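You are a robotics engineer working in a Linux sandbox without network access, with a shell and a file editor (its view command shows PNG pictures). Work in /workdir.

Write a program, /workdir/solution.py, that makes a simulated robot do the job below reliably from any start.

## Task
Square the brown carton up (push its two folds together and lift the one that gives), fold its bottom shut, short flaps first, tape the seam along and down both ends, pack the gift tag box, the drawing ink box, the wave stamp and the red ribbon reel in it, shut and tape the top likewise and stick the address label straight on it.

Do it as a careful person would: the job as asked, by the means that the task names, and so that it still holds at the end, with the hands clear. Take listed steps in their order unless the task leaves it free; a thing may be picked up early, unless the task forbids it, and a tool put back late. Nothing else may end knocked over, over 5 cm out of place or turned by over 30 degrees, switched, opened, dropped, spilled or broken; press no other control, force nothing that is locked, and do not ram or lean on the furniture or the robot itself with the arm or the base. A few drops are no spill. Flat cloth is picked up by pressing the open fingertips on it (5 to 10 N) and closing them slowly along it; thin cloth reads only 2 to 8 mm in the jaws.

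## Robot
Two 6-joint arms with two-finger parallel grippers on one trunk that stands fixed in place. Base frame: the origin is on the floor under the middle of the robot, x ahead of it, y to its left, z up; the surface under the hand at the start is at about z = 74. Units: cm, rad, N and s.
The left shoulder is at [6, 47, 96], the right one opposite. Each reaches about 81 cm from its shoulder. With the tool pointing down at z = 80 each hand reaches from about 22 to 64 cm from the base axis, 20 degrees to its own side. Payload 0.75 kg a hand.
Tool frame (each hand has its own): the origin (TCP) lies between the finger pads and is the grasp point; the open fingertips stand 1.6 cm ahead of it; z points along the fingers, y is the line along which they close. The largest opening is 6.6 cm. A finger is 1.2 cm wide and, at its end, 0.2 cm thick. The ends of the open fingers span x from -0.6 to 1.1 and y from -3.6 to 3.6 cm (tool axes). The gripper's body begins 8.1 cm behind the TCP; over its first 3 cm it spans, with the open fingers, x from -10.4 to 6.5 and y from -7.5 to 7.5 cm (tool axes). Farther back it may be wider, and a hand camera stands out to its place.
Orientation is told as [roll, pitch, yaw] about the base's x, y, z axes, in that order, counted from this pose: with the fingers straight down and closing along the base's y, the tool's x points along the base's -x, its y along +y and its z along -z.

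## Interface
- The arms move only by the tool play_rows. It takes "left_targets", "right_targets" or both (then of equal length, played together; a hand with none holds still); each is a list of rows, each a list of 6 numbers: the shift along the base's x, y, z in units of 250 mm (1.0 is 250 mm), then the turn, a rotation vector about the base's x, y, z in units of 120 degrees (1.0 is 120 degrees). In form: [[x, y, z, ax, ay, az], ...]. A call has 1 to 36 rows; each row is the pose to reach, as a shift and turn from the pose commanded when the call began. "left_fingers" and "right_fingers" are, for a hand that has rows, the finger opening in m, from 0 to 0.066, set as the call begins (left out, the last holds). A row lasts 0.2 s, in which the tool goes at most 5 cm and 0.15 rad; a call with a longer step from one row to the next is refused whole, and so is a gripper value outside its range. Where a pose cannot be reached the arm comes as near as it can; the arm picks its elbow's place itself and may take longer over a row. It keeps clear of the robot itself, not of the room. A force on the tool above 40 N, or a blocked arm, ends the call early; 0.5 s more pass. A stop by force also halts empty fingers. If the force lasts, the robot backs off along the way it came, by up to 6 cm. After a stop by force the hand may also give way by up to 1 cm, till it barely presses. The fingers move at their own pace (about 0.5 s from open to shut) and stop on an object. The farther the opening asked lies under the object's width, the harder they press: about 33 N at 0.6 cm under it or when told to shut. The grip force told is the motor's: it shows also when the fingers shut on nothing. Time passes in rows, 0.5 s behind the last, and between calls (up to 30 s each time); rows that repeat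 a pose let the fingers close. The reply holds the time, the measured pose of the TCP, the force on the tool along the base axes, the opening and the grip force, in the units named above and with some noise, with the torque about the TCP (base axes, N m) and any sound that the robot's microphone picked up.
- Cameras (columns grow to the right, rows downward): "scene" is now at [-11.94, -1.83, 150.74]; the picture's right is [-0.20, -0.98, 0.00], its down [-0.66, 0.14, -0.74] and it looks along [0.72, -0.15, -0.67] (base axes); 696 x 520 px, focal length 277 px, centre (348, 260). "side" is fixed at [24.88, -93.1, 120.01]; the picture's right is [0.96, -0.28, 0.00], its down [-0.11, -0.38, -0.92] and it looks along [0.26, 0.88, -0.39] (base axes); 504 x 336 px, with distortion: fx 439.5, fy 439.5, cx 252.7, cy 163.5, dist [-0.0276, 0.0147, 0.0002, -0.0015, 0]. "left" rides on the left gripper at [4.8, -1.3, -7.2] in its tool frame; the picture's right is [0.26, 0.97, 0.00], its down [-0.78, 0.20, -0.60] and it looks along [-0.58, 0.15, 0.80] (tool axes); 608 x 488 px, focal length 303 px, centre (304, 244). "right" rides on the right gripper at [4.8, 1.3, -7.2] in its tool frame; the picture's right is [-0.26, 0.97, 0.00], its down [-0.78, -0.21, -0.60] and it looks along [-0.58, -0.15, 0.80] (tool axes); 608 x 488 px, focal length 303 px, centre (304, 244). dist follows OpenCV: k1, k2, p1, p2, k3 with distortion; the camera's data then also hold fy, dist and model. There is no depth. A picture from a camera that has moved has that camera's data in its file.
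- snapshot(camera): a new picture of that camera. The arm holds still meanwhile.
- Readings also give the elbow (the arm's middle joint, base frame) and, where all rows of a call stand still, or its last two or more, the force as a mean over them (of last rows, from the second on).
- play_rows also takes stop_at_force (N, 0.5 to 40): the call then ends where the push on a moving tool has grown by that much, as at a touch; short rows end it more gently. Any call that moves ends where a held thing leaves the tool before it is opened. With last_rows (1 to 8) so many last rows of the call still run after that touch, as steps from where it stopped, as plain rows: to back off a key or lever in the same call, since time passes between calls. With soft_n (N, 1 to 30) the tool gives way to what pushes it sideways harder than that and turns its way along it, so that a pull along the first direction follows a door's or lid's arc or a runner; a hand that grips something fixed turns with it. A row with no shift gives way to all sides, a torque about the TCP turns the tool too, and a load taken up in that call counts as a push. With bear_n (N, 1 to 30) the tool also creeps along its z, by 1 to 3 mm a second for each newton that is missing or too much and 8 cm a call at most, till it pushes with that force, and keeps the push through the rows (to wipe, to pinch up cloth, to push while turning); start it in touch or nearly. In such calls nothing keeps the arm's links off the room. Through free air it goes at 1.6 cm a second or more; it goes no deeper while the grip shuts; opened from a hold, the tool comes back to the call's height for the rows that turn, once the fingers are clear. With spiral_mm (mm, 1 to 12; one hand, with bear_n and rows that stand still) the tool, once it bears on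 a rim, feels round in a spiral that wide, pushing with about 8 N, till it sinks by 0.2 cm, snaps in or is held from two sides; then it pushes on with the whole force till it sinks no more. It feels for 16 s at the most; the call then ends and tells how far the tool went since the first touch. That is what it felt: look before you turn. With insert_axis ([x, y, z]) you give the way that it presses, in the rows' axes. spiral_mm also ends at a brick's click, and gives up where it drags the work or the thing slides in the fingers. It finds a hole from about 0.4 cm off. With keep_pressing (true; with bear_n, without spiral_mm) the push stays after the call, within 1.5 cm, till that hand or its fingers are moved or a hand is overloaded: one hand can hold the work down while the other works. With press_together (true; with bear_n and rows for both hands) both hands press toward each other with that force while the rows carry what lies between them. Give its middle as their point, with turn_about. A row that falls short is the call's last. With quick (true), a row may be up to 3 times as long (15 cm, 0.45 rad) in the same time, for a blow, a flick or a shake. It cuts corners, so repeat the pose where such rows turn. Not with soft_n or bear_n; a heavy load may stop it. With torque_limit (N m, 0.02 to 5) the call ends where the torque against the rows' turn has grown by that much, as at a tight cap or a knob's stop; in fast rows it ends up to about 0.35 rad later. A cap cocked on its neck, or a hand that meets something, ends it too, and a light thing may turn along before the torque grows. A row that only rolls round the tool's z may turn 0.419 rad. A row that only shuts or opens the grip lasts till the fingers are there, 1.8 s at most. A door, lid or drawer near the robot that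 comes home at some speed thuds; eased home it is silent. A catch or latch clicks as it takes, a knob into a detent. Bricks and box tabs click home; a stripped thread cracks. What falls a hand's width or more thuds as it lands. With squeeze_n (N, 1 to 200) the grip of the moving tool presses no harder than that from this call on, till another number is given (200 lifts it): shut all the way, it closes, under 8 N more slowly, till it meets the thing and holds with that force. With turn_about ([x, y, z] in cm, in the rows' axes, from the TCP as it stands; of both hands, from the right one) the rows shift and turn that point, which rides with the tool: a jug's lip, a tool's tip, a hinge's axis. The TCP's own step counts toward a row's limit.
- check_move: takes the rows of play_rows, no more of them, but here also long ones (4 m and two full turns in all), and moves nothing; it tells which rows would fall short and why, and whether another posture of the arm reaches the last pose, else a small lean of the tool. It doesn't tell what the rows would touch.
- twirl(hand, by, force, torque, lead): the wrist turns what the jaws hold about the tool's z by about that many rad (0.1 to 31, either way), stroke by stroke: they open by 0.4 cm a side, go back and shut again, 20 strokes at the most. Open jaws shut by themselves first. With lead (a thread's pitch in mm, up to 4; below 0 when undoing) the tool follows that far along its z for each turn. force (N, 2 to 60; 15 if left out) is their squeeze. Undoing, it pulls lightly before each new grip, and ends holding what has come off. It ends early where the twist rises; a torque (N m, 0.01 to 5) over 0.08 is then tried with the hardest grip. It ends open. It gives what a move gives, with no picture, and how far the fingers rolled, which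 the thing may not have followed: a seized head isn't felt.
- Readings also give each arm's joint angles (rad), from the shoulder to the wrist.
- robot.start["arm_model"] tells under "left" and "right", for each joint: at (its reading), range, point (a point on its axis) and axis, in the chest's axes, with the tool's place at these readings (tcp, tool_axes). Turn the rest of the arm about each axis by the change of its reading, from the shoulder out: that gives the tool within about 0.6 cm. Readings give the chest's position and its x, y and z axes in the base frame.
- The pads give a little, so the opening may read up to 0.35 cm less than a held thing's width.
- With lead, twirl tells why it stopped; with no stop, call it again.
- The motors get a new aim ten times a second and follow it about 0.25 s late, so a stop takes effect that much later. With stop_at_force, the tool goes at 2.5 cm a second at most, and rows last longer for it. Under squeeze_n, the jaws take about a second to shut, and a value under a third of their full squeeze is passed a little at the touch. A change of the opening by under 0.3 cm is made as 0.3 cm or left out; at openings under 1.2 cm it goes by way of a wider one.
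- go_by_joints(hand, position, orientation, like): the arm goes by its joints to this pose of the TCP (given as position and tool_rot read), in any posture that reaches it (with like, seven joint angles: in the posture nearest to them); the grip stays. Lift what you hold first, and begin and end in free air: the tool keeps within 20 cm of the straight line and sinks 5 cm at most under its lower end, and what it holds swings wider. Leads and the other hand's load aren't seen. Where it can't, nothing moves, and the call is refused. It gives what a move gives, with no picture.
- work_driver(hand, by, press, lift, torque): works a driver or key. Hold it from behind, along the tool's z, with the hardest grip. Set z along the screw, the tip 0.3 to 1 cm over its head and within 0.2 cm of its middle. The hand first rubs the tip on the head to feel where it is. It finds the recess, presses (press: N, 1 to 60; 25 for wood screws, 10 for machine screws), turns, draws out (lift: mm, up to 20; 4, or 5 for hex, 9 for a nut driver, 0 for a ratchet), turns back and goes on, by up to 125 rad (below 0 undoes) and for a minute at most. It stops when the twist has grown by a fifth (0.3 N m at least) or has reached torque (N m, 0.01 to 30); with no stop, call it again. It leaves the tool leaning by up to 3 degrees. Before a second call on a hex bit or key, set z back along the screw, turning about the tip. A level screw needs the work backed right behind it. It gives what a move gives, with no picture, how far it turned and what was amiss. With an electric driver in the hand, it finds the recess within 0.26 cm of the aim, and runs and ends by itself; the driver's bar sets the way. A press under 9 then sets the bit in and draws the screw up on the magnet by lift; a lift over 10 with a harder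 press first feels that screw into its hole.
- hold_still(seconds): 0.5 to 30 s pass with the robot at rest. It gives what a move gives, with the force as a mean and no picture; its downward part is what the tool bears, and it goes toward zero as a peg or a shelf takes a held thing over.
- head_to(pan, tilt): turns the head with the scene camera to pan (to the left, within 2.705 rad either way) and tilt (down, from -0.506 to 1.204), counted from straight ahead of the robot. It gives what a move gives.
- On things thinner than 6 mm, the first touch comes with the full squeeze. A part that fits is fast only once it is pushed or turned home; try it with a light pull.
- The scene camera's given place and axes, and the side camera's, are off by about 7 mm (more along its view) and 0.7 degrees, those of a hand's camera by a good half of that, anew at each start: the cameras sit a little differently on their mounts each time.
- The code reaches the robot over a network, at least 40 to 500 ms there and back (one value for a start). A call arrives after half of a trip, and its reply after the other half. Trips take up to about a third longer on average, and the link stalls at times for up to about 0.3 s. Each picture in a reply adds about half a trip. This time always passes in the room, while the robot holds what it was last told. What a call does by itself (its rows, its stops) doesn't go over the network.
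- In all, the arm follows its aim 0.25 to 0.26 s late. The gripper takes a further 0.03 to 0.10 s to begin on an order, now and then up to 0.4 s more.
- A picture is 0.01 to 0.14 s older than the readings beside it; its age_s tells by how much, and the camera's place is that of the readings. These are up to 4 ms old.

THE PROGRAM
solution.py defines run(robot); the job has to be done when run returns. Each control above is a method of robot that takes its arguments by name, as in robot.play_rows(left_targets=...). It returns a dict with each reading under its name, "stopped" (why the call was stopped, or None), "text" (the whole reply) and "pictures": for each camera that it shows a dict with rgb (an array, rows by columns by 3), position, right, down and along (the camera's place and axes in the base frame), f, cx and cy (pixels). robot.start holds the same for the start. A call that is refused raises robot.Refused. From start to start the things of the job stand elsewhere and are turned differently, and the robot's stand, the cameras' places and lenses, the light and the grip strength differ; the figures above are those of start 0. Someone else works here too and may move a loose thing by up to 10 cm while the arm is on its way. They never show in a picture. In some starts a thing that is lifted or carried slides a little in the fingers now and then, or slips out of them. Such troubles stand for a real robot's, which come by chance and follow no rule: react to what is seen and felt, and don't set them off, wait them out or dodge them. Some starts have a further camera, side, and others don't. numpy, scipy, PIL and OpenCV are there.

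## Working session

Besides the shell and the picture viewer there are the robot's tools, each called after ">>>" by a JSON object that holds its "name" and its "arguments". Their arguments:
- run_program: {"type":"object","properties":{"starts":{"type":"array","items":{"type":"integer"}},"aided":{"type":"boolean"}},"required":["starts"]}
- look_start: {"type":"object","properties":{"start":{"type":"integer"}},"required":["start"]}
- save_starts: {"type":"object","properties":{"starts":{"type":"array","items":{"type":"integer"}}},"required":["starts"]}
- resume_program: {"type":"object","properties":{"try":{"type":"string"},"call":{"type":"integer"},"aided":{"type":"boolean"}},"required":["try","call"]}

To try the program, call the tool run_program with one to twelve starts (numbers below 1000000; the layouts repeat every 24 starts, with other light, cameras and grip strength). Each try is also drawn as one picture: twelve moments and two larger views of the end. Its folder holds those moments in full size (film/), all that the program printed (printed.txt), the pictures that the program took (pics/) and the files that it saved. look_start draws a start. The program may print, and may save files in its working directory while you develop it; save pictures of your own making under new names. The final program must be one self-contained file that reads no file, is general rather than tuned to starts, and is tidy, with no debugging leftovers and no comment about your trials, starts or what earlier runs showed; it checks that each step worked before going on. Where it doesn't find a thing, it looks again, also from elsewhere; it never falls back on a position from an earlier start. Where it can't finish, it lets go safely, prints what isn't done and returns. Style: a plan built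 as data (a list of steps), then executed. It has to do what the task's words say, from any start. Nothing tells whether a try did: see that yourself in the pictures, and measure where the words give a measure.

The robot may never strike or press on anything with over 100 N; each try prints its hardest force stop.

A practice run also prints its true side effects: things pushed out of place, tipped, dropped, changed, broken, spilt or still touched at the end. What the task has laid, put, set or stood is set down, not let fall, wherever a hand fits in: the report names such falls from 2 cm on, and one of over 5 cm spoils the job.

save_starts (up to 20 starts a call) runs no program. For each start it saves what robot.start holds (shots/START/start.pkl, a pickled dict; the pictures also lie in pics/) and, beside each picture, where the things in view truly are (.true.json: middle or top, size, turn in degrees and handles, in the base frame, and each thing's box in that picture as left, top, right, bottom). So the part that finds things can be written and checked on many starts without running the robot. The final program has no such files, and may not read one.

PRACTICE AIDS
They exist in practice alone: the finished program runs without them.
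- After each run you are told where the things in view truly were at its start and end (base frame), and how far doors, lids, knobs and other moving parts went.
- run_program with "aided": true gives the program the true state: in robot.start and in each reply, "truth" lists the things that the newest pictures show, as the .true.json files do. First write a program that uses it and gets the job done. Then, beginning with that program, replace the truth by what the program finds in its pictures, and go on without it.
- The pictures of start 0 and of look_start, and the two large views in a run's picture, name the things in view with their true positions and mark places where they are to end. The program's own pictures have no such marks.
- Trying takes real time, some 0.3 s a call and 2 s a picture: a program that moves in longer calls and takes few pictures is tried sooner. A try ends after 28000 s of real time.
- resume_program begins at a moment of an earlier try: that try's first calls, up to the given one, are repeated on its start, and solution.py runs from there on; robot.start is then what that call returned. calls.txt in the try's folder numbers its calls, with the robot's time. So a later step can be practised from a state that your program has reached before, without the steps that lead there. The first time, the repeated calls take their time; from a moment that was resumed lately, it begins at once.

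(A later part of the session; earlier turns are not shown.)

>>> {"name": "run_program", "arguments": {"starts": [0,1,2,3,4,5,6,7,8,10,12,16], "aided": true}}

```text
start 0: the program ran to its end; ended at 1664 s after 1007 calls; force stops 0; side effects: none; picture: runs/088_start0/film.png
truly, at the start (base frame, cm): gift tag box middle [37.2, 4.9, 75.5], turned -83.0 degrees; brown carton inside top [41.5, -15.5, 81.3], turned -102.0 degrees; drawing ink box middle [35.5, 14.3, 76.7], turned -104.0 degrees; wave stamp middle [50.5, 0.3, 75.3], turned -180.0 degrees; red ribbon reel middle [46.3, 13.1, 75.2], turned 11.0 degrees; address label middle [63.5, 6.5, 81.5], turned -89.0 degrees; brown carton back bottom flap middle [34.5, -28.3, 75.1], turned to 0.0 degrees (shut 90.0, open 0.0); brown carton right bottom flap middle [34.3, -31.3, 74.4], turned to -0.0 degrees (shut 90.0, open 0.0); brown carton back wall middle [43.0, -30.1, 75.1], turned to 178.0 degrees (shut 90.0, open 0.0); brown carton front bottom flap middle [37.4, -14.6, 74.2], turned to 0.0 degrees (shut 90.0, open 0.0); brown carton left bottom flap middle [38.4, -11.8, 74.8], turned to 0.0 degrees (shut 90.0, open 0.0); brown carton right wall middle [42.3, -33.0, 74.4], turned to 2.0 degrees (shut 90.0, open 0.0); brown carton left wall middle [46.4, -13.4, 74.8], turned to 2.0 degrees (shut 90.0, open 0.0); brown carton back top flap middle [51.4, -31.8, 75.1], turned to 0.0 degrees (shut 90.0, open 0.0); brown carton right top flap middle [50.4, -34.7, 74.4], turned to -0.0 degrees (shut 90.0, open 0.0); brown carton front top flap middle [54.3, -18.2, 74.2], turned to 0.0 degrees (shut 90.0, open 0.0)
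truly, at the end (base frame, cm): brown carton middle [47.4, -9.7, 79.2], turned -35.0 degrees; gift tag box middle [37.4, -12.3, 76.2], turned 53.0 degrees; brown carton inside top [43.3, -15.6, 74.8], turned -35.0 degrees; drawing ink box middle [45.6, -12.6, 77.1], turned -125.0 degrees; wave stamp middle [45.6, -20.1, 76.1], turned 55.0 degrees; red ribbon reel middle [41.1, -17.4, 75.7], turned -169.0 degrees; address label middle [44.7, -13.9, 84.6], turned -123.0 degrees; blue tape gun middle [55.7, -51.7, 76.9], turned 8.0 degrees; brown carton back top flap middle [41.6, -18.9, 84.3], turned to 89.9 degrees (shut 90.0, open 0.0); brown carton back wall middle [39.6, -21.8, 79.2], turned to 92.0 degrees (shut 90.0, open 0.0); brown carton right top flap middle [48.9, -19.6, 83.9], turned to 90.4 degrees (shut 90.0, open 0.0); brown carton right wall middle [51.8, -21.6, 79.2], turned to 88.0 degrees (shut 90.0, open 0.0); brown carton left top flap middle [38.1, -11.9, 83.9], turned to 90.0 degrees (shut 90.0, open 0.0); brown carton left wall middle [35.1, -10.0, 79.2], turned to 88.0 degrees (shut 90.0, open 0.0); brown carton back bottom flap middle [41.6, -18.9, 74.2], turned to 90.0 degrees (shut 90.0, open 0.0); brown carton front top flap middle [45.3, -12.7, 84.3], turned to 90.3 degrees (shut 90.0, open 0.0)
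truly, parts that move: brown carton back bottom flap turns from 90 (shut) to 0 (open) degrees: 0 at the start, -1.4 to 90.4 on the way, 90 at the end; brown carton right bottom flap turns from 90 (shut) to 0 (open) degrees: -0 at the start, -0 to 153 on the way, 89.7 at the end; brown carton back wall turns from 90 (shut) to 0 (open) degrees: 178 at the start, 45 to 178 on the way, 92 at the end; brown carton front bottom flap turns from 90 (shut) to 0 (open) degrees: 0 at the start, 0 to 90.3 on the way, 90 at the end; brown carton left bottom flap turns from 90 (shut) to 0 (open) degrees: 0 at the start, 0 to 149.3 on the way, 89.7 at the end; brown carton right wall turns from 90 (shut) to 0 (open) degrees: 2 at the start, 2 to 135 on the way, 88 at the end; brown carton left wall turns from 90 (shut) to 0 (open) degrees: 2 at the start, 2 to 135 on the way, 88 at the end; brown carton back top flap turns from 90 (shut) to 0 (open) degrees: 0 at the start, -63.4 to 90.3 on the way, 89.9 at the end
Trouble in "tape the bottom": the flaps do not lie flat
Trouble in "fold the near long top flap": the left hand cannot reach [ 57. -11.  92.]
Trouble in "fold the near long top flap": the left hand cannot reach [ 57. -11.  92.]
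Trouble in "fold the near long top flap": the left hand cannot reach [ 57. -11.  92.]
All steps are done.
pictures 208 last step: check the label with the hands clear 1007

start 1: the program ran to its end; ended at 1489 s after 1052 calls; force stops 0; side effects: none; picture: runs/088_start1/film.png
truly, at the start (base frame, cm): brown carton middle [50.2, -20.8, 74.2], turned -111.0 degrees; gift tag box middle [40.3, 7.9, 75.5], turned -90.0 degrees; brown carton inside top [46.1, -19.2, 81.3], turned -111.0 degrees; drawing ink box middle [45.8, -5.0, 76.7], turned -5.0 degrees; wave stamp middle [62.5, -5.3, 75.3], turned -18.0 degrees; red ribbon reel middle [49.1, 6.2, 75.2], turned 113.0 degrees; address label middle [62.4, 7.8, 81.5], turned -85.0 degrees; brown carton back bottom flap middle [37.1, -30.7, 75.1], turned to 0.0 degrees (shut 90.0, open 0.0); brown carton front bottom flap middle [42.2, -17.7, 74.2], turned to 0.0 degrees (shut 90.0, open 0.0); brown carton right bottom flap middle [36.3, -33.6, 74.4], turned to -0.0 degrees (shut 90.0, open 0.0); brown carton left bottom flap middle [43.7, -15.0, 74.8], turned to 0.0 degrees (shut 90.0, open 0.0); brown carton back wall middle [45.1, -33.8, 75.1], turned to 178.0 degrees (shut 90.0, open 0.0); brown carton left wall middle [51.3, -18.0, 74.8], turned to 2.0 degrees (shut 90.0, open 0.0); brown carton back top flap middle [53.1, -37.0, 75.1], turned to 0.0 degrees (shut 90.0, open 0.0); brown carton front top flap middle [58.3, -24.0, 74.2], turned to 0.0 degrees (shut 90.0, open 0.0); brown carton left top flap middle [59.0, -21.0, 74.8], turned to 0.0 degrees (shut 90.0, open 0.0)
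truly, at the end (base frame, cm): brown carton middle [46.9, -9.8, 79.2], turned -33.0 degrees; gift tag box middle [37.3, -12.8, 76.2], turned 56.0 degrees; brown carton inside top [42.9, -15.9, 74.8], turned -33.0 degrees; drawing ink box middle [45.4, -12.6, 77.1], turned -32.0 degrees; wave stamp middle [46.5, -21.2, 76.1], turned -128.0 degrees; red ribbon reel middle [41.7, -18.0, 75.5], turned -57.0 degrees; address label middle [44.9, -13.9, 84.6], turned -123.0 degrees; blue tape gun middle [56.6, -56.2, 76.9], turned 12.0 degrees; brown carton back top flap middle [41.2, -19.0, 84.3], turned to 89.9 degrees (shut 90.0, open 0.0); brown carton back wall middle [39.2, -22.0, 79.2], turned to 91.0 degrees (shut 90.0, open 0.0); brown carton right top flap middle [48.6, -19.6, 83.9], turned to 90.0 degrees (shut 90.0, open 0.0); brown carton right wall middle [51.6, -21.5, 79.2], turned to 89.0 degrees (shut 90.0, open 0.0); brown carton left top flap middle [37.5, -12.3, 83.9], turned to 90.0 degrees (shut 90.0, open 0.0); brown carton left wall middle [34.5, -10.4, 79.2], turned to 89.0 degrees (shut 90.0, open 0.0)
truly, parts that move: brown carton back bottom flap turns from 90 (shut) to 0 (open) degrees: 0 at the start, -5.2 to 90.4 on the way, 90 at the end; brown carton front bottom flap turns from 90 (shut) to 0 (open) degrees: 0 at the start, -21.5 to 90.4 on the way, 90 at the end; brown carton right bottom flap turns from 90 (shut) to 0 (open) degrees: -0 at the start, -0 to 152.8 on the way, 89.7 at the end; brown carton left bottom flap turns from 90 (shut) to 0 (open) degrees: 0 at the start, 0 to 152.5 on the way, 89.7 at the end; brown carton back wall turns from 90 (shut) to 0 (open) degrees: 178 at the start, 45 to 178 on the way, 91 at the end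; brown carton left wall turns from 90 (shut) to 0 (open) degrees: 2 at the start, 2 to 135 on the way, 89 at the end; brown carton back top flap turns from 90 (shut) to 0 (open) degrees: 0 at the start, -71.3 to 90.3 on the way, 89.9 at the end; brown carton front top flap turns from 90 (shut) to 0 (open) degrees: 0 at the start, -65.4 to 90.4 on the way, 90.3 at the end
Trouble in "fold the short bottom flaps": the flaps do not give
Trouble in "fold the near long bottom flap": stopped in row 5 (left hand): the arm was blocked (hand on someth
All steps are done.
pictures 206 last step: check the label with the hands clear 1052

start 2: the program ran to its end; ended at 1388 s after 1005 calls; force stops 0; side effects: none; picture: runs/088_start2/film.png
truly, at the start (base frame, cm): brown carton middle [42.1, -20.0, 74.2], turned -64.0 degrees; gift tag box middle [40.9, -1.5, 75.5], turned 42.0 degrees; brown carton inside top [38.1, -22.0, 81.3], turned -64.0 degrees; drawing ink box middle [36.1, 8.6, 76.7], turned -2.0 degrees; wave stamp middle [63.5, -19.9, 75.3], turned -174.0 degrees; red ribbon reel middle [47.4, 8.0, 75.2], turned -93.0 degrees; address label middle [58.8, 2.6, 81.5], turned -83.0 degrees; brown carton left bottom flap middle [33.4, -20.9, 74.8], turned to 0.0 degrees (shut 90.0, open 0.0); brown carton front bottom flap middle [34.3, -23.8, 74.2], turned to 0.0 degrees (shut 90.0, open 0.0); brown carton left wall middle [40.8, -17.3, 74.8], turned to 2.0 degrees (shut 90.0, open 0.0); brown carton back bottom flap middle [40.5, -36.4, 75.1], turned to 0.0 degrees (shut 90.0, open 0.0); brown carton back wall middle [48.3, -32.6, 75.1], turned to 178.0 degrees (shut 90.0, open 0.0); brown carton right bottom flap middle [42.2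, -38.9, 74.4], turned to -0.0 degrees (shut 90.0, open 0.0); brown carton left top flap middle [48.2, -13.7, 74.8], turned to 0.0 degrees (shut 90.0, open 0.0); brown carton front top flap middle [49.9, -16.2, 74.2], turned to 0.0 degrees (shut 90.0, open 0.0); brown carton back top flap middle [56.0, -28.8, 75.1], turned to 0.0 degrees (shut 90.0, open 0.0)
truly, at the end (base frame, cm): brown carton middle [46.9, -9.4, 79.2], turned -33.0 degrees; gift tag box middle [36.9, -12.2, 76.2], turned -125.0 degrees; brown carton inside top [43.0, -15.4, 74.8], turned -33.0 degrees; drawing ink box middle [45.1, -12.3, 77.1], turned -34.0 degrees; wave stamp middle [45.3, -20.1, 76.1], turned 59.0 degrees; red ribbon reel middle [41.0, -17.5, 75.7], turned 129.0 degrees; address label middle [44.6, -13.5, 84.5], turned -122.0 degrees; blue tape gun middle [47.8, -51.0, 76.9], turned 5.0 degrees; brown carton back top flap middle [41.4, -18.7, 84.3], turned to 90.2 degrees (shut 90.0, open 0.0); brown carton back wall middle [39.4, -21.7, 79.2], turned to 91.6 degrees (shut 90.0, open 0.0); brown carton right top flap middle [48.7, -19.2, 83.9], turned to 90.0 degrees (shut 90.0, open 0.0); brown carton right wall middle [51.7, -21.1, 79.2], turned to 88.4 degrees (shut 90.0, open 0.0); brown carton left top flap middle [37.6, -11.9, 83.9], turned to 90.0 degrees (shut 90.0, open 0.0); brown carton left wall middle [34.6, -10.1, 79.2], turned to 88.4 degrees (shut 90.0, open 0.0); brown carton back bottom flap middle [41.4, -18.7, 74.2], turned to 90.0 degrees (shut 90.0, open 0.0)
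truly, parts that move: brown carton left bottom flap turns from 90 (shut) to 0 (open) degrees: 0 at the start, 0 to 150.2 on the way, 89.7 at the end; brown carton front bottom flap turns from 90 (shut) to 0 (open) degrees: 0 at the start, -4.1 to 90.3 on the way, 90 at the end; brown carton left wall turns from 90 (shut) to 0 (open) degrees: 2 at the start, 2 to 135 on the way, 88.4 at the end; brown carton back bottom flap turns from 90 (shut) to 0 (open) degrees: 0 at the start, -2.7 to 90.4 on the way, 90 at the end; brown carton back wall turns from 90 (shut) to 0 (open) degrees: 178 at the start, 45 to 178 on the way, 91.6 at the end; brown carton right bottom flap turns from 90 (shut) to 0 (open) degrees: -0 at the start, -0 to 152.3 on the way, 89.7 at the end; brown carton left top flap turns from 90 (shut) to 0 (open) degrees: 0 at the start, 0 to 150 on the way, 90 at the end; brown carton front top flap turns from 90 (shut) to 0 (open) degrees: 0 at the start, -67.8 to 90.4 on the way, 90.3 at the end
Trouble in "turn the carton over": the carton does not come into place
Trouble in "fold the near long top flap": the left hand cannot reach [ 58. -11.  91.]
All steps are done.
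pictures 203 last step: check the label with the hands clear 1005

start 3: the program ran to its end; ended at 1466 s after 1088 calls; force stops 0; side effects: none; picture: runs/088_start3/film.png
truly, at the start (base frame, cm): brown carton middle [44.0, -13.2, 74.2], turned -66.0 degrees; gift tag box middle [34.9, 10.6, 75.5], turned -77.0 degrees; brown carton inside top [39.9, -15.0, 81.3], turned -66.0 degrees; drawing ink box middle [36.0, 21.9, 76.7], turned 27.0 degrees; wave stamp middle [53.1, 9.3, 75.3], turned -143.0 degrees; red ribbon reel middle [55.3, 19.8, 75.2], turned -104.0 degrees; address label middle [64.1, 14.3, 81.5], turned -85.0 degrees; brown carton left bottom flap middle [35.2, -13.8, 74.8], turned to 0.0 degrees (shut 90.0, open 0.0); brown carton left wall middle [42.8, -10.5, 74.8], turned to 2.0 degrees (shut 90.0, open 0.0); brown carton front bottom flap middle [36.1, -16.7, 74.2], turned to 0.0 degrees (shut 90.0, open 0.0); brown carton left top flap middle [50.3, -7.1, 74.8], turned to 0.0 degrees (shut 90.0, open 0.0); brown carton front top flap middle [51.9, -9.7, 74.2], turned to 0.0 degrees (shut 90.0, open 0.0); brown carton back bottom flap middle [41.7, -29.5, 75.1], turned to 0.0 degrees (shut 90.0, open 0.0); brown carton back wall middle [49.6, -26.0, 75.1], turned to 178.0 degrees (shut 90.0, open 0.0); brown carton back top flap middle [57.5, -22.6, 75.1], turned to 0.0 degrees (shut 90.0, open 0.0); blue tape gun middle [54.5, -46.7, 76.9], turned 22.0 degrees
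truly, at the end (base frame, cm): brown carton middle [47.3, -9.3, 79.2], turned -34.0 degrees; gift tag box middle [36.9, -12.7, 76.2], turned 56.0 degrees; brown carton inside top [43.3, -15.2, 74.8], turned -34.0 degrees; drawing ink box middle [45.5, -11.9, 77.1], turned -123.0 degrees; wave stamp middle [46.3, -20.5, 76.1], turned -126.0 degrees; red ribbon reel middle [41.4, -17.6, 75.5], turned 57.0 degrees; address label middle [45.0, -13.5, 84.6], turned -124.0 degrees; blue tape gun middle [54.3, -47.4, 76.9], turned 24.0 degrees; brown carton back top flap middle [41.6, -18.4, 84.3], turned to 90.0 degrees (shut 90.0, open 0.0); brown carton back wall middle [39.6, -21.4, 79.2], turned to 91.7 degrees (shut 90.0, open 0.0); brown carton right top flap middle [48.9, -19.1, 83.9], turned to 90.0 degrees (shut 90.0, open 0.0); brown carton right wall middle [51.9, -21.0, 79.2], turned to 88.3 degrees (shut 90.0, open 0.0); brown carton left top flap middle [38.0, -11.6, 83.9], turned to 90.0 degrees (shut 90.0, open 0.0); brown carton left wall middle [35.0, -9.6, 79.2], turned to 88.3 degrees (shut 90.0, open 0.0); brown carton back bottom flap middle [41.6, -18.4, 74.2], turned to 90.0 degrees (shut 90.0, open 0.0)
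truly, parts that move: brown carton left bottom flap turns from 90 (shut) to 0 (open) degrees: 0 at the start, 0 to 150.8 on the way, 89.7 at the end; brown carton left wall turns from 90 (shut) to 0 (open) degrees: 2 at the start, 2 to 135 on the way, 88.3 at the end; brown carton front bottom flap turns from 90 (shut) to 0 (open) degrees: 0 at the start, 0 to 90.3 on the way, 90 at the end; brown carton left top flap turns from 90 (shut) to 0 (open) degrees: 0 at the start, -1.4 to 150.1 on the way, 90 at the end; brown carton front top flap turns from 90 (shut) to 0 (open) degrees: 0 at the start, -65.3 to 90.4 on the way, 90.3 at the end; brown carton back bottom flap turns from 90 (shut) to 0 (open) degrees: 0 at the start, -1.4 to 90.4 on the way, 90 at the end; brown carton back wall turns from 90 (shut) to 0 (open) degrees: 178 at the start, 45 to 178 on the way, 91.7 at the end; brown carton back top flap turns from 90 (shut) to 0 (open) degrees: 0 at the start, -62.3 to 90.3 on the way, 90 at the end
Trouble in "fold the far long bottom flap": the flaps do not give
All steps are done.
pictures 212 last step: check the label with the hands clear 1088

start 4: the program ran to its end; ended at 1403 s after 1024 calls; force stops 0; side effects: none; picture: runs/088_start4/film.png
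truly, at the start (base frame, cm): gift tag box middle [40.0, 2.3, 75.5], turned 150.0 degrees; brown carton inside top [51.1, -16.5, 81.3], turned -88.0 degrees; drawing ink box middle [37.2, 14.1, 76.7], turned 36.0 degrees; wave stamp middle [53.4, 4.0, 75.3], turned 48.0 degrees; red ribbon reel middle [50.7, 15.7, 75.2], turned -139.0 degrees; address label middle [64.0, 9.8, 81.5], turned -87.0 degrees; brown carton left bottom flap middle [47.2, -13.6, 74.8], turned to 0.0 degrees (shut 90.0, open 0.0); brown carton front bottom flap middle [47.0, -16.7, 74.2], turned to 0.0 degrees (shut 90.0, open 0.0); brown carton back bottom flap middle [47.5, -30.6, 75.1], turned to 0.0 degrees (shut 90.0, open 0.0); brown carton left wall middle [55.5, -13.3, 74.8], turned to 2.0 degrees (shut 90.0, open 0.0); brown carton right bottom flap middle [48.0, -33.6, 74.4], turned to -0.0 degrees (shut 90.0, open 0.0); brown carton back wall middle [56.1, -30.3, 75.1], turned to 178.0 degrees (shut 90.0, open 0.0); brown carton left top flap middle [63.7, -13.0, 74.8], turned to 0.0 degrees (shut 90.0, open 0.0); brown carton front top flap middle [64.2, -16.0, 74.2], turned to 0.0 degrees (shut 90.0, open 0.0); label feeder middle [66.6, 9.9, 77.7], turned -87.0 degrees; brown carton back top flap middle [64.7, -30.0, 75.1], turned to 0.0 degrees (shut 90.0, open 0.0)
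truly, at the end (base frame, cm): brown carton middle [39.0, -14.2, 86.1], turned -32.0 degrees; gift tag box middle [48.4, -77.2, 75.5], turned -36.0 degrees; brown carton inside top [42.7, -8.1, 90.6], turned -32.0 degrees; drawing ink box middle [48.3, -89.3, 76.7], turned -80.0 degrees; wave stamp middle [36.6, -89.5, 75.3], turned -89.0 degrees; red ribbon reel middle [36.0, -78.0, 75.2], turned 121.0 degrees; address label middle [64.0, 9.8, 81.5], turned -87.0 degrees; blue tape gun middle [50.8, -61.6, 76.9], turned 0.0 degrees; brown carton left wall middle [34.4, -2.9, 86.1], turned to 87.3 degrees (shut 90.0, open 0.0); brown carton left bottom flap middle [37.3, -5.0, 90.8], turned to 90.3 degrees (shut 90.0, open 0.0); brown carton back bottom flap middle [45.2, -5.4, 91.2], turned to 90.4 degrees (shut 90.0, open 0.0); brown carton back wall middle [47.1, -2.4, 86.1], turned to 92.7 degrees (shut 90.0, open 0.0); brown carton left top flap middle [34.4, -2.9, 77.9], turned to 0.0 degrees (shut 90.0, open 0.0); brown carton front bottom flap middle [40.8, -11.2, 91.2], turned to 90.2 degrees (shut 90.0, open 0.0); brown carton back top flap middle [47.1, -2.4, 77.5], turned to 0.0 degrees (shut 90.0, open 0.0); brown carton right bottom flap middle [48.7, -11.7, 90.8], turned to 90.1 degrees (shut 90.0, open 0.0)
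truly, parts that move: brown carton left bottom flap turns from 90 (shut) to 0 (open) degrees: 0 at the start, 0 to 155.3 on the way, 90.3 at the end; brown carton front bottom flap turns from 90 (shut) to 0 (open) degrees: 0 at the start, 0 to 90.3 on the way, 90.2 at the end; brown carton back bottom flap turns from 90 (shut) to 0 (open) degrees: 0 at the start, -1.4 to 90.4 on the way, 90.4 at the end; brown carton left wall turns from 90 (shut) to 0 (open) degrees: 2 at the start, 2 to 135 on the way, 87.3 at the end; brown carton right bottom flap turns from 90 (shut) to 0 (open) degrees: -0 at the start, -0 to 157.8 on the way, 90.1 at the end; brown carton back wall turns from 90 (shut) to 0 (open) degrees: 178 at the start, 45 to 178 on the way, 92.7 at the end; brown carton left top flap turns from 90 (shut) to 0 (open) degrees: 0 at the start, 0 to 0 on the way, 0 at the end; brown carton front top flap turns from 90 (shut) to 0 (open) degrees: 0 at the start, -0.5 to 4.9 on the way, 1.2 at the end
Trouble in "check the bottom tape": the tape did not cover the seam
Trouble in "check the bottom tape": the tape did not cover the seam
Trouble in "check the bottom tape": the tape did not cover the seam
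Trouble in "check the bottom tape": the tape did not cover the seam
Not done: check the bottom tape; turn the carton over; spread its long flaps; pack the gift tag box; pack the 
pictures 247 last step: check the bottom tape 1024

start 5: the program ran to its end; ended at 1477 s after 1105 calls; force stops 0; side effects: none; picture: runs/088_start5/film.png
truly, at the start (base frame, cm): gift tag box middle [40.3, 1.5, 75.5], turned 177.0 degrees; brown carton inside top [48.5, -14.0, 81.3], turned -90.0 degrees; drawing ink box middle [41.3, 17.5, 76.7], turned 27.0 degrees; wave stamp middle [52.2, 1.8, 75.3], turned -128.0 degrees; red ribbon reel middle [53.4, 12.2, 75.2], turned 11.0 degrees; address label middle [65.5, 9.0, 81.5], turned -90.0 degrees; brown carton back bottom flap middle [44.4, -28.0, 75.1], turned to 0.0 degrees (shut 90.0, open 0.0); brown carton front bottom flap middle [44.4, -14.0, 74.2], turned to 0.0 degrees (shut 90.0, open 0.0); brown carton left bottom flap middle [44.8, -11.0, 74.8], turned to 0.0 degrees (shut 90.0, open 0.0); brown carton back wall middle [53.0, -28.0, 75.1], turned to 178.0 degrees (shut 90.0, open 0.0); brown carton left wall middle [53.0, -11.0, 74.8], turned to 2.0 degrees (shut 90.0, open 0.0); brown carton back top flap middle [61.6, -28.0, 75.1], turned to 0.0 degrees (shut 90.0, open 0.0); brown carton front top flap middle [61.6, -14.0, 74.2], turned to 0.0 degrees (shut 90.0, open 0.0); brown carton left top flap middle [61.2, -11.0, 74.8], turned to 0.0 degrees (shut 90.0, open 0.0); blue tape gun middle [56.4, -49.3, 76.9], turned 5.0 degrees
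truly, at the end (base frame, cm): brown carton middle [48.9, -9.2, 79.2], turned -36.0 degrees; gift tag box middle [39.2, -12.5, 76.6], turned 57.0 degrees; brown carton inside top [44.6, -15.2, 75.1], turned -36.0 degrees; drawing ink box middle [46.1, -12.6, 77.1], turned 57.0 degrees; wave stamp middle [46.7, -18.7, 76.4], turned 86.0 degrees; red ribbon reel middle [42.8, -17.0, 77.3], turned 124.0 degrees; address label middle [61.9, 9.2, 82.4], turned -90.0 degrees; blue tape gun middle [56.6, -49.7, 76.9], turned 12.0 degrees; brown carton back wall middle [40.9, -21.1, 79.9], turned to 91.7 degrees (shut 90.0, open 0.0); brown carton back top flap middle [43.1, -18.0, 84.9], turned to 87.8 degrees (shut 90.0, open 0.0); brown carton right top flap middle [50.3, -18.9, 84.3], turned to 89.6 degrees (shut 90.0, open 0.0); brown carton right wall middle [53.2, -21.1, 79.6], turned to 88.3 degrees (shut 90.0, open 0.0); brown carton left top flap middle [39.7, -11.0, 84.2], turned to 89.5 degrees (shut 90.0, open 0.0); brown carton left wall middle [36.6, -9.2, 79.6], turned to 88.3 degrees (shut 90.0, open 0.0); brown carton back bottom flap middle [42.8, -18.4, 74.5], turned to 87.4 degrees (shut 90.0, open 0.0)
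truly, parts that move: brown carton back bottom flap turns from 90 (shut) to 0 (open) degrees: 0 at the start, -1.4 to 90.3 on the way, 87.4 at the end; brown carton front bottom flap turns from 90 (shut) to 0 (open) degrees: 0 at the start, 0 to 90.3 on the way, 87.4 at the end; brown carton left bottom flap turns from 90 (shut) to 0 (open) degrees: 0 at the start, 0 to 150.4 on the way, 89.6 at the end; brown carton back wall turns from 90 (shut) to 0 (open) degrees: 178 at the start, 45 to 178 on the way, 91.7 at the end; brown carton left wall turns from 90 (shut) to 0 (open) degrees: 2 at the start, 2 to 135 on the way, 88.3 at the end; brown carton back top flap turns from 90 (shut) to 0 (open) degrees: 0 at the start, -52.5 to 90.3 on the way, 87.8 at the end; brown carton front top flap turns from 90 (shut) to 0 (open) degrees: 0 at the start, -78 to 90.4 on the way, 87.1 at the end; brown carton left top flap turns from 90 (shut) to 0 (open) degrees: 0 at the start, 0 to 149.8 on the way, 89.5 at the end
Trouble in "turn the carton over": the carton does not come into place
Trouble in "press the label down": the label is not on the carton
Trouble in "press the label down": the label is not on the carton
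Trouble in "press the label down": the label is not on the carton
Trouble in "press the label down": the label is not on the carton
Not done: press the label down; check the label with the hands clear
pictures 207 last step: press the label down 1105

start 6: the program ran to its end; ended at 1597 s after 1178 calls; force stops 0; side effects: none; picture: runs/088_start6/film.png
truly, at the start (base frame, cm): gift tag box middle [40.8, 2.2, 75.5], turned -110.0 degrees; brown carton inside top [42.3, -15.5, 81.3], turned -95.0 degrees; drawing ink box middle [40.2, 15.6, 76.7], turned -73.0 degrees; wave stamp middle [52.3, 5.2, 75.3], turned 59.0 degrees; red ribbon reel middle [48.2, 15.3, 75.2], turned -74.0 degrees; address label middle [64.0, 10.6, 81.5], turned -106.0 degrees; brown carton left bottom flap middle [38.8, -12.2, 74.8], turned to 0.0 degrees (shut 90.0, open 0.0); brown carton front bottom flap middle [38.2, -15.1, 74.2], turned to 0.0 degrees (shut 90.0, open 0.0); brown carton back bottom flap middle [36.9, -29.1, 75.1], turned to 0.0 degrees (shut 90.0, open 0.0); brown carton left wall middle [47.0, -12.9, 74.8], turned to 2.0 degrees (shut 90.0, open 0.0); brown carton right bottom flap middle [37.0, -32.1, 74.4], turned to -0.0 degrees (shut 90.0, open 0.0); brown carton back wall middle [45.5, -29.9, 75.1], turned to 178.0 degrees (shut 90.0, open 0.0); brown carton right wall middle [45.2, -32.9, 74.4], turned to 2.0 degrees (shut 90.0, open 0.0); brown carton left top flap middle [55.2, -13.7, 74.8], turned to 0.0 degrees (shut 90.0, open 0.0); brown carton front top flap middle [55.4, -16.7, 74.2], turned to 0.0 degrees (shut 90.0, open 0.0); brown carton back top flap middle [54.1, -30.6, 75.1], turned to 0.0 degrees (shut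 90.0, open 0.0)
truly, at the end (base frame, cm): brown carton middle [47.2, -9.6, 79.2], turned -35.0 degrees; gift tag box middle [37.2, -11.8, 76.2], turned 55.0 degrees; brown carton inside top [43.1, -15.5, 74.8], turned -35.0 degrees; drawing ink box middle [45.7, -11.9, 77.1], turned -39.0 degrees; wave stamp middle [45.6, -19.6, 76.1], turned -127.0 degrees; red ribbon reel middle [41.9, -17.0, 75.6], turned 27.0 degrees; address label middle [53.5, 12.1, 74.1], turned -95.0 degrees; blue tape gun middle [55.6, -50.5, 76.9], turned 33.0 degrees; brown carton back top flap middle [41.5, -18.7, 84.3], turned to 89.8 degrees (shut 90.0, open 0.0); brown carton back wall middle [39.4, -21.7, 79.3], turned to 92.2 degrees (shut 90.0, open 0.0); brown carton right top flap middle [48.7, -19.5, 83.9], turned to 90.1 degrees (shut 90.0, open 0.0); brown carton right wall middle [51.6, -21.5, 79.3], turned to 87.8 degrees (shut 90.0, open 0.0); brown carton left top flap middle [37.9, -11.7, 83.9], turned to 90.0 degrees (shut 90.0, open 0.0); brown carton left wall middle [34.9, -9.8, 79.3], turned to 87.8 degrees (shut 90.0, open 0.0)
truly, parts that move: brown carton left bottom flap turns from 90 (shut) to 0 (open) degrees: 0 at the start, 0 to 153.6 on the way, 89.7 at the end; brown carton front bottom flap turns from 90 (shut) to 0 (open) degrees: 0 at the start, -0.5 to 90.3 on the way, 89.8 at the end; brown carton back bottom flap turns from 90 (shut) to 0 (open) degrees: 0 at the start, -1.4 to 90.4 on the way, 89.8 at the end; brown carton left wall turns from 90 (shut) to 0 (open) degrees: 2 at the start, 2 to 135 on the way, 87.8 at the end; brown carton right bottom flap turns from 90 (shut) to 0 (open) degrees: -0 at the start, -0 to 155.4 on the way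, 89.7 at the end; brown carton back wall turns from 90 (shut) to 0 (open) degrees: 178 at the start, 45 to 178 on the way, 92.2 at the end; brown carton right wall turns from 90 (shut) to 0 (open) degrees: 2 at the start, 2 to 135 on the way, 87.8 at the end; brown carton left top flap turns from 90 (shut) to 0 (open) degrees: 0 at the start, 0 to 149.9 on the way, 90 at the end
Trouble in "check the bottom tape": the tape did not cover the seam
Trouble in "take the address label": the label is still on the feeder
Trouble in "press the label down": the label is not on the carton
Trouble in "press the label down": the label is not on the carton
Trouble in "press the label down": the label is not on the carton
Trouble in "press the label down": the label is not on the carton
Not done: press the label down; check the label with the hands clear
pictures 242 last step: press the label down 1178

start 7: the program ran to its end; ended at 1832 s after 1193 calls; force stops 0; side effects: none; picture: runs/088_start7/film.png
truly, at the start (base frame, cm): brown carton middle [48.0, -14.0, 74.2], turned -90.0 degrees; gift tag box middle [39.5, 2.1, 75.5], turned -118.0 degrees; brown carton inside top [43.5, -14.0, 81.3], turned -90.0 degrees; drawing ink box middle [33.8, 16.5, 76.7], turned 167.0 degrees; wave stamp middle [50.3, 2.7, 75.3], turned 9.0 degrees; red ribbon reel middle [52.0, 18.0, 75.2], turned 92.0 degrees; address label middle [60.5, 9.0, 81.5], turned -90.0 degrees; brown carton left bottom flap middle [39.8, -11.0, 74.8], turned to 0.0 degrees (shut 90.0, open 0.0); brown carton front bottom flap middle [39.4, -14.0, 74.2], turned to 0.0 degrees (shut 90.0, open 0.0); brown carton back bottom flap middle [39.4, -28.0, 75.1], turned to 0.0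 degrees (shut 90.0, open 0.0); brown carton left wall middle [48.0, -11.0, 74.8], turned to 2.0 degrees (shut 90.0, open 0.0); brown carton right bottom flap middle [39.8, -31.0, 74.4], turned to -0.0 degrees (shut 90.0, open 0.0); brown carton back wall middle [48.0, -28.0, 75.1], turned to 178.0 degrees (shut 90.0, open 0.0); brown carton right wall middle [48.0, -31.0, 74.4], turned to 2.0 degrees (shut 90.0, open 0.0); brown carton left top flap middle [56.2, -11.0, 74.8], turned to 0.0 degrees (shut 90.0, open 0.0); brown carton front top flap middle [56.6, -14.0, 74.2], turned to 0.0 degrees (shut 90.0, open 0.0)
truly, at the end (base frame, cm): brown carton middle [47.0, -9.4, 79.2], turned -35.0 degrees; gift tag box middle [37.3, -12.2, 76.3], turned 54.0 degrees; brown carton inside top [42.9, -15.4, 74.9], turned -35.0 degrees; drawing ink box middle [44.9, -13.1, 77.1], turned 142.0 degrees; wave stamp middle [45.7, -21.0, 76.2], turned -130.0 degrees; red ribbon reel middle [41.3, -17.4, 75.6], turned -109.0 degrees; address label middle [44.3, -13.2, 84.6], turned -125.0 degrees; blue tape gun middle [52.2, -50.2, 76.9], turned 8.0 degrees; brown carton back wall middle [39.1, -21.4, 79.5], turned to 91.7 degrees (shut 90.0, open 0.0); brown carton back top flap middle [41.2, -18.4, 84.5], turned to 89.9 degrees (shut 90.0, open 0.0); brown carton right top flap middle [48.5, -19.2, 84.0], turned to 89.7 degrees (shut 90.0, open 0.0); brown carton right wall middle [51.4, -21.3, 79.4], turned to 88.3 degrees (shut 90.0, open 0.0); brown carton left top flap middle [37.8, -11.5, 84.0], turned to 89.7 degrees (shut 90.0, open 0.0); brown carton left wall middle [34.7, -9.6, 79.4], turned to 88.3 degrees (shut 90.0, open 0.0); brown carton back bottom flap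 middle [41.1, -18.6, 74.3], turned to 89.1 degrees (shut 90.0, open 0.0)
truly, parts that move: brown carton left bottom flap turns from 90 (shut) to 0 (open) degrees: 0 at the start, 0 to 152.2 on the way, 89.6 at the end; brown carton front bottom flap turns from 90 (shut) to 0 (open) degrees: 0 at the start, -1.6 to 90.3 on the way, 89.1 at the end; brown carton back bottom flap turns from 90 (shut) to 0 (open) degrees: 0 at the start, -1.4 to 90.4 on the way, 89.1 at the end; brown carton left wall turns from 90 (shut) to 0 (open) degrees: 2 at the start, 2 to 135 on the way, 88.3 at the end; brown carton right bottom flap turns from 90 (shut) to 0 (open) degrees: -0 at the start, -0 to 155.7 on the way, 89.6 at the end; brown carton back wall turns from 90 (shut) to 0 (open) degrees: 178 at the start, 45 to 178 on the way, 91.7 at the end; brown carton right wall turns from 90 (shut) to 0 (open) degrees: 2 at the start, 2 to 135 on the way, 88.3 at the end; brown carton left top flap turns from 90 (shut) to 0 (open) degrees: 0 at the start, 0 to 149.8 on the way, 89.7 at the end
Trouble in "turn the carton over": the carton does not come into place
Trouble in "take the address label": the label is still on the feeder
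Trouble in "take the address label": the label is still on the feeder
Trouble in "take the address label": more than the label is in the fingers
All steps are done.
pictures 221 last step: check the label with the hands clear 1193

start 8: the program ran to its end; ended at 1134 s after 822 calls; force stops 0; side effects: none; picture: runs/088_start8/film.png
truly, at the start (base frame, cm): brown carton middle [44.3, -17.6, 74.2], turned -93.0 degrees; gift tag box middle [36.8, 7.1, 75.5], turned -90.0 degrees; brown carton inside top [39.9, -17.3, 81.3], turned -93.0 degrees; drawing ink box middle [41.1, 17.4, 76.7], turned -172.0 degrees; wave stamp middle [48.8, -1.2, 75.3], turned 28.0 degrees; red ribbon reel middle [50.9, 6.7, 75.2], turned -94.0 degrees; address label middle [60.3, 13.6, 81.5], turned -90.0 degrees; brown carton left bottom flap middle [36.3, -14.1, 74.8], turned to 0.0 degrees (shut 90.0, open 0.0); brown carton front bottom flap middle [35.7, -17.1, 74.2], turned to 0.0 degrees (shut 90.0, open 0.0); brown carton left wall middle [44.5, -14.6, 74.8], turned to 2.0 degrees (shut 90.0, open 0.0); brown carton back bottom flap middle [35.0, -31.1, 75.1], turned to 0.0 degrees (shut 90.0, open 0.0); brown carton back wall middle [43.6, -31.6, 75.1], turned to 178.0 degrees (shut 90.0, open 0.0); brown carton right bottom flap middle [35.2, -34.1, 74.4], turned to -0.0 degrees (shut 90.0, open 0.0); brown carton left top flap middle [52.7, -15.0, 74.8], turned to 0.0 degrees (shut 90.0, open 0.0); brown carton right wall middle [43.4, -34.6, 74.4], turned to 2.0 degrees (shut 90.0, open 0.0); brown carton front top flap middle [52.9, -18.0, 74.2], turned to 0.0 degrees (shut 90.0, open 0.0)
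truly, at the end (base frame, cm): brown carton middle [42.9, -21.8, 79.2], turned 179.0 degrees; gift tag box middle [49.2, -13.5, 76.5], turned -92.0 degrees; brown carton inside top [43.1, -14.5, 75.0], turned 179.0 degrees; drawing ink box middle [43.0, -18.4, 77.1], turned 89.0 degrees; wave stamp middle [36.1, -90.0, 75.3], turned -55.0 degrees; red ribbon reel middle [35.9, -78.0, 75.2], turned -149.0 degrees; address label middle [60.3, 13.6, 81.5], turned -90.0 degrees; brown carton front top flap middle [42.9, -24.2, 87.0], turned to -38.3 degrees (shut 90.0, open 0.0); blue tape gun middle [50.4, -62.1, 76.9], turned 0.0 degrees; brown carton back top flap middle [43.1, -5.8, 87.8], turned to -31.2 degrees (shut 90.0, open 0.0); brown carton right top flap middle [32.8, -14.6, 87.7], turned to -0.0 degrees (shut 90.0, open 0.0); label feeder middle [62.9, 13.6, 77.7], turned -90.0 degrees; brown carton back wall middle [43.0, -7.4, 79.7], turned to 91.0 degrees (shut 90.0, open 0.0); brown carton left top flap middle [53.1, -15.1, 87.7], turned to 0.0 degrees (shut 90.0, open 0.0); brown carton right wall middle [32.8, -14.4, 79.5], turned to 89.0 degrees (shut 90.0, open 0.0)
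truly, parts that move: brown carton left bottom flap turns from 90 (shut) to 0 (open) degrees: 0 at the start, 0 to 149.5 on the way, 89.6 at the end; brown carton front bottom flap turns from 90 (shut) to 0 (open) degrees: 0 at the start, 0 to 90.3 on the way, 88.3 at the end; brown carton left wall turns from 90 (shut) to 0 (open) degrees: 2 at the start, 2 to 135 on the way, 89 at the end; brown carton back bottom flap turns from 90 (shut) to 0 (open) degrees: 0 at the start, -1.4 to 90.3 on the way, 89.1 at the end; brown carton back wall turns from 90 (shut) to 0 (open) degrees: 178 at the start, 45 to 178 on the way, 91 at the end; brown carton right bottom flap turns from 90 (shut) to 0 (open) degrees: -0 at the start, -0 to 153.9 on the way, 89.6 at the end; brown carton left top flap turns from 90 (shut) to 0 (open) degrees: 0 at the start, 0 to 0 on the way, 0 at the end; brown carton right wall turns from 90 (shut) to 0 (open) degrees: 2 at the start, 2 to 135 on the way, 89 at the end
Trouble in "turn the carton over": the carton does not come into place
Trouble in "pack the wave stamp": the wave stamp does not stay where it is seen
Trouble in "pack the wave stamp": the wave stamp does not stay where it is seen
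Trouble in "pack the wave stamp": the wave stamp does not stay where it is seen
Trouble in "pack the wave stamp": the wave stamp does not stay where it is seen
Not done: pack the wave stamp; pack the red ribbon reel; turn its ends to the hands; fold the short top flaps;
pictures 164 last step: pack the wave stamp 822

start 10: the program ran to its end; ended at 1171 s after 729 calls; force stops 0; side effects: none; picture: runs/088_start10/film.png
truly, at the start (base frame, cm): brown carton middle [45.2, -12.2, 74.2], turned -98.0 degrees; gift tag box middle [35.0, 7.8, 75.5], turned 63.0 degrees; brown carton inside top [40.8, -11.6, 81.3], turned -98.0 degrees; drawing ink box middle [44.0, 5.8, 76.7], turned 105.0 degrees; wave stamp middle [52.2, 9.1, 75.3], turned -107.0 degrees; red ribbon reel middle [44.5, 16.5, 75.2], turned 88.0 degrees; address label middle [62.5, 11.3, 81.5], turned -108.0 degrees; brown carton front bottom flap middle [36.6, -11.0, 74.2], turned to 0.0 degrees (shut 90.0, open 0.0); brown carton back bottom flap middle [34.7, -24.9, 75.1], turned to 0.0 degrees (shut 90.0, open 0.0); brown carton left bottom flap middle [37.4, -8.1, 74.8], turned to 0.0 degrees (shut 90.0, open 0.0); brown carton right bottom flap middle [34.7, -27.9, 74.4], turned to -0.0 degrees (shut 90.0, open 0.0); brown carton left wall middle [45.6, -9.2, 74.8], turned to 2.0 degrees (shut 90.0, open 0.0); brown carton back wall middle [43.2, -26.1, 75.1], turned to 178.0 degrees (shut 90.0, open 0.0); brown carton left top flap middle [53.8, -10.4, 74.8], turned to 0.0 degrees (shut 90.0, open 0.0); brown carton front top flap middle [53.7, -13.4, 74.2], turned to 0.0 degrees (shut 90.0, open 0.0); brown carton back top flap middle [51.8, -27.3, 75.1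], turned to 0.0 degrees (shut 90.0, open 0.0)
truly, at the end (base frame, cm): brown carton middle [40.2, -21.7, 86.1], turned -3.0 degrees; gift tag box middle [37.4, -89.2, 75.5], turned -54.0 degrees; brown carton inside top [40.6, -14.5, 90.6], turned -3.0 degrees; drawing ink box middle [49.2, -88.0, 76.7], turned 11.0 degrees; wave stamp middle [38.1, -99.4, 75.3], turned 155.0 degrees; red ribbon reel middle [36.5, -76.6, 75.2], turned -33.0 degrees; address label middle [62.5, 11.3, 81.5], turned -108.0 degrees; blue tape gun middle [50.3, -61.0, 76.9], turned 0.0 degrees; brown carton front bottom flap middle [40.4, -18.1, 91.2], turned to 89.9 degrees (shut 90.0, open 0.0); brown carton back wall middle [41.1, -7.4, 86.1], turned to 90.2 degrees (shut 90.0, open 0.0); brown carton left bottom flap middle [34.1, -14.2, 90.8], turned to 89.7 degrees (shut 90.0, open 0.0); brown carton front top flap middle [40.2, -21.7, 77.5], turned to -0.1 degrees (shut 90.0, open 0.0); brown carton back bottom flap middle [40.9, -10.9, 91.2], turned to 89.7 degrees (shut 90.0, open 0.0); brown carton right bottom flap middle [47.3, -14.9, 90.8], turned to 89.7 degrees (shut 90.0, open 0.0); brown carton left wall middle [30.5, -13.9, 86.1], turned to 89.8 degrees (shut 90.0, open 0.0); brown carton back top flap middle [41.1, -7.4, 77.5], turned to 0.7 degrees (shut 90.0, open 0.0)
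truly, parts that move: brown carton front bottom flap turns from 90 (shut) to 0 (open) degrees: 0 at the start, 0 to 90.3 on the way, 89.9 at the end; brown carton back bottom flap turns from 90 (shut) to 0 (open) degrees: 0 at the start, -1.4 to 90.5 on the way, 89.7 at the end; brown carton left bottom flap turns from 90 (shut) to 0 (open) degrees: 0 at the start, 0 to 144.2 on the way, 89.7 at the end; brown carton right bottom flap turns from 90 (shut) to 0 (open) degrees: -0 at the start, -0 to 152.3 on the way, 89.7 at the end; brown carton left wall turns from 90 (shut) to 0 (open) degrees: 2 at the start, 2 to 135 on the way, 89.8 at the end; brown carton back wall turns from 90 (shut) to 0 (open) degrees: 178 at the start, 45 to 178 on the way, 90.2 at the end; brown carton left top flap turns from 90 (shut) to 0 (open) degrees: 0 at the start, 0 to 0 on the way, 0 at the end; brown carton front top flap turns from 90 (shut) to 0 (open) degrees: 0 at the start, -0.3 to 3.9 on the way, -0.1 at the end
Trouble in "turn the carton over": the carton does not come into place
Trouble in "turn the carton over": the carton does not come into place
Trouble in "turn the carton over": the carton does not come into place
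Trouble in "turn the carton over": the carton does not come into place
Not done: turn the carton over; spread its long flaps; pack the gift tag box; pack the drawing ink box; pack t
pictures 110 last step: turn the carton over 729

start 12: the program ran to its end; ended at 1186 s after 812 calls; force stops 0; side effects: none; picture: runs/088_start12/film.png
truly, at the start (base frame, cm): brown carton middle [51.1, -13.1, 74.2], turned -98.0 degrees; gift tag box middle [33.9, 15.4, 75.5], turned 96.0 degrees; brown carton inside top [46.7, -12.4, 81.3], turned -98.0 degrees; drawing ink box middle [41.6, 10.5, 76.7], turned 5.0 degrees; wave stamp middle [51.7, 4.8, 75.3], turned -90.0 degrees; red ribbon reel middle [49.3, 17.2, 75.2], turned -8.0 degrees; address label middle [60.3, 10.1, 81.5], turned -84.0 degrees; brown carton back bottom flap middle [40.6, -25.7, 75.1], turned to 0.0 degrees (shut 90.0, open 0.0); brown carton front bottom flap middle [42.5, -11.8, 74.2], turned to 0.0 degrees (shut 90.0, open 0.0); brown carton right bottom flap middle [40.5, -28.7, 74.4], turned to -0.0 degrees (shut 90.0, open 0.0); brown carton left bottom flap middle [43.3, -8.9, 74.8], turned to 0.0 degrees (shut 90.0, open 0.0); brown carton back wall middle [49.1, -26.9, 75.1], turned to 178.0 degrees (shut 90.0, open 0.0); brown carton right wall middle [48.7, -29.9, 74.4], turned to 2.0 degrees (shut 90.0, open 0.0); brown carton left wall middle [51.5, -10.1, 74.8], turned to 2.0 degrees (shut 90.0, open 0.0); brown carton back top flap middle [57.7, -28.1, 75.1], turned to 0.0 degrees (shut 90.0, open 0.0); brown carton front top flap middle [59.6, -14.3, 74.2], turned to 0.0 degrees (shut 90.0, open 0.0)
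truly, at the end (base frame, cm): brown carton middle [50.1, -12.5, 79.2], turned -73.0 degrees; gift tag box middle [40.2, -8.8, 76.2], turned -165.0 degrees; brown carton inside top [43.3, -14.7, 74.8], turned -73.0 degrees; drawing ink box middle [46.7, -13.5, 77.1], turned -74.0 degrees; wave stamp middle [42.7, -19.9, 76.1], turned 19.0 degrees; red ribbon reel middle [40.5, -15.3, 75.6], turned 77.0 degrees; address label middle [60.3, 10.1, 81.5], turned -84.0 degrees; blue tape gun middle [50.8, -61.2, 76.9], turned 0.0 degrees; brown carton back top flap middle [34.7, -17.6, 87.4], turned to -31.4 degrees (shut 90.0, open 0.0); brown carton right top flap middle [45.2, -21.1, 84.1], turned to 86.9 degrees (shut 90.0, open 0.0); brown carton right wall middle [46.3, -24.5, 79.2], turned to 89.0 degrees (shut 90.0, open 0.0); brown carton left wall middle [40.3, -5.1, 79.2], turned to 89.0 degrees (shut 90.0, open 0.0); brown carton back wall middle [36.5, -17.0, 79.2], turned to 91.0 degrees (shut 90.0, open 0.0); brown carton left top flap middle [41.4, -8.4, 84.1], turned to 87.8 degrees (shut 90.0, open 0.0); brown carton right bottom flap middle [45.2, -21.1, 74.5], turned to 89.7 degrees (shut 90.0, open 0.0)
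truly, parts that move: brown carton back bottom flap turns from 90 (shut) to 0 (open) degrees: 0 at the start, -1.4 to 90.5 on the way, 89.9 at the end; brown carton front bottom flap turns from 90 (shut) to 0 (open) degrees: 0 at the start, -1 to 90.3 on the way, 90 at the end; brown carton right bottom flap turns from 90 (shut) to 0 (open) degrees: -0 at the start, -0 to 153.5 on the way, 89.7 at the end; brown carton left bottom flap turns from 90 (shut) to 0 (open) degrees: 0 at the start, 0 to 144.3 on the way, 89.7 at the end; brown carton back wall turns from 90 (shut) to 0 (open) degrees: 178 at the start, 45 to 178 on the way, 91 at the end; brown carton right wall turns from 90 (shut) to 0 (open) degrees: 2 at the start, 2 to 135 on the way, 89 at the end; brown carton left wall turns from 90 (shut) to 0 (open) degrees: 2 at the start, 2 to 135 on the way, 89 at the end; brown carton back top flap turns from 90 (shut) to 0 (open) degrees: 0 at the start, -63.4 to 2.5 on the way, -31.4 at the end
Trouble in "tape the bottom": stopped in row 1 (right hand): the held thing left the tool; the commanded pose 
Trouble in "tape the bottom": nothing is felt under the fingers
Trouble in "fold the near long top flap": the left hand cannot reach [ 57. -11.  92.]
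Trouble in "fold the near long top flap": the left hand cannot reach [ 57. -11.  92.]
Trouble in "fold the near long top flap": the left hand cannot reach [ 57. -11.  92.]
Trouble in "fold the near long top flap": the left hand cannot reach [ 57. -11.  92.]
Not done: fold the near long top flap; fold the far long top flap; tape the top; put the tape gun back; check 
pictures 153 last step: fold the near long top flap 812

start 16: the program ran to its end; ended at 1557 s after 1139 calls; force stops 1, the hardest at 46 N; side effects: none; picture: runs/088_start16/film.png
truly, at the start (base frame, cm): brown carton middle [44.0, -8.9, 74.2], turned -96.0 degrees; gift tag box middle [31.6, 12.9, 75.5], turned 161.0 degrees; brown carton inside top [39.6, -8.4, 81.3], turned -96.0 degrees; drawing ink box middle [32.4, 22.5, 76.7], turned 101.0 degrees; wave stamp middle [42.7, 10.4, 75.3], turned 177.0 degrees; red ribbon reel middle [43.6, 17.3, 75.2], turned -77.0 degrees; address label middle [53.5, 11.9, 81.5], turned -104.0 degrees; brown carton left bottom flap middle [36.1, -5.0, 74.8], turned to 0.0 degrees (shut 90.0, open 0.0); brown carton front bottom flap middle [35.4, -7.9, 74.2], turned to 0.0 degrees (shut 90.0, open 0.0); brown carton back bottom flap middle [33.9, -21.8, 75.1], turned to 0.0 degrees (shut 90.0, open 0.0); brown carton left wall middle [44.3, -5.9, 74.8], turned to 2.0 degrees (shut 90.0, open 0.0); brown carton back wall middle [42.5, -22.8, 75.1], turned to 178.0 degrees (shut 90.0, open 0.0); brown carton left top flap middle [52.5, -6.8, 74.8], turned to 0.0 degrees (shut 90.0, open 0.0); brown carton front top flap middle [52.6, -9.8, 74.2], turned to 0.0 degrees (shut 90.0, open 0.0); brown carton back top flap middle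 [51.1, -23.7, 75.1], turned to 0.0 degrees (shut 90.0, open 0.0); label feeder middle [56.1, 11.3, 77.7], turned -104.0 degrees
truly, at the end (base frame, cm): brown carton middle [47.0, -8.4, 79.2], turned -31.0 degrees; gift tag box middle [36.6, -12.1, 76.5], turned -119.0 degrees; brown carton inside top [43.3, -14.7, 75.0], turned -31.0 degrees; drawing ink box middle [44.2, -11.4, 77.1], turned 61.0 degrees; wave stamp middle [46.5, -19.2, 76.4], turned -127.0 degrees; red ribbon reel middle [41.4, -16.2, 76.0], turned 87.0 degrees; address label middle [45.5, 13.4, 74.7], turned -104.0 degrees; blue tape gun middle [50.7, -46.1, 76.9], turned 22.0 degrees; brown carton back wall middle [40.0, -21.0, 79.7], turned to 91.7 degrees (shut 90.0, open 0.0); brown carton back top flap middle [41.9, -17.8, 84.7], turned to 89.8 degrees (shut 90.0, open 0.0); label feeder middle [56.0, 11.3, 77.7], turned -104.0 degrees; brown carton right top flap middle [49.2, -18.0, 84.2], turned to 89.7 degrees (shut 90.0, open 0.0); brown carton right wall middle [52.3, -19.9, 79.5], turned to 88.3 degrees (shut 90.0, open 0.0); brown carton left top flap middle [38.0, -11.1, 84.2], turned to 89.7 degrees (shut 90.0, open 0.0); brown carton left wall middle [34.8, -9.5, 79.5], turned to 88.3 degrees (shut 90.0, open 0.0); brown carton back bottom flap middle [41.7, -18.1, 74.4], turned to 87.9 degrees (shut 90.0, open 0.0)
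truly, parts that move: brown carton left bottom flap turns from 90 (shut) to 0 (open) degrees: 0 at the start, 0 to 146.6 on the way, 89.6 at the end; brown carton front bottom flap turns from 90 (shut) to 0 (open) degrees: 0 at the start, 0 to 90.3 on the way, 88 at the end; brown carton back bottom flap turns from 90 (shut) to 0 (open) degrees: 0 at the start, -1.5 to 90.3 on the way, 87.9 at the end; brown carton left wall turns from 90 (shut) to 0 (open) degrees: 2 at the start, 2 to 135 on the way, 88.3 at the end; brown carton back wall turns from 90 (shut) to 0 (open) degrees: 178 at the start, 45 to 178 on the way, 91.7 at the end; brown carton left top flap turns from 90 (shut) to 0 (open) degrees: 0 at the start, -0.1 to 149.7 on the way, 89.7 at the end; brown carton front top flap turns from 90 (shut) to 0 (open) degrees: 0 at the start, -78.7 to 90.3 on the way, 89.3 at the end; brown carton back top flap turns from 90 (shut) to 0 (open) degrees: 0 at the start, -55.6 to 90.3 on the way, 89.8 at the end
Trouble in "turn the carton over": the carton slips between the hands
Trouble in "turn its ends to the hands": stopped in row 4 (right hand): the force on the tool passed its limit
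Trouble in "press the label down": the label is not on the carton
Trouble in "press the label down": the label is not on the carton
Trouble in "press the label down": the label is not on the carton
Trouble in "press the label down": the label is not on the carton
Not done: press the label down; check the label with the hands clear
pictures 214 last step: press the label down 1139
```

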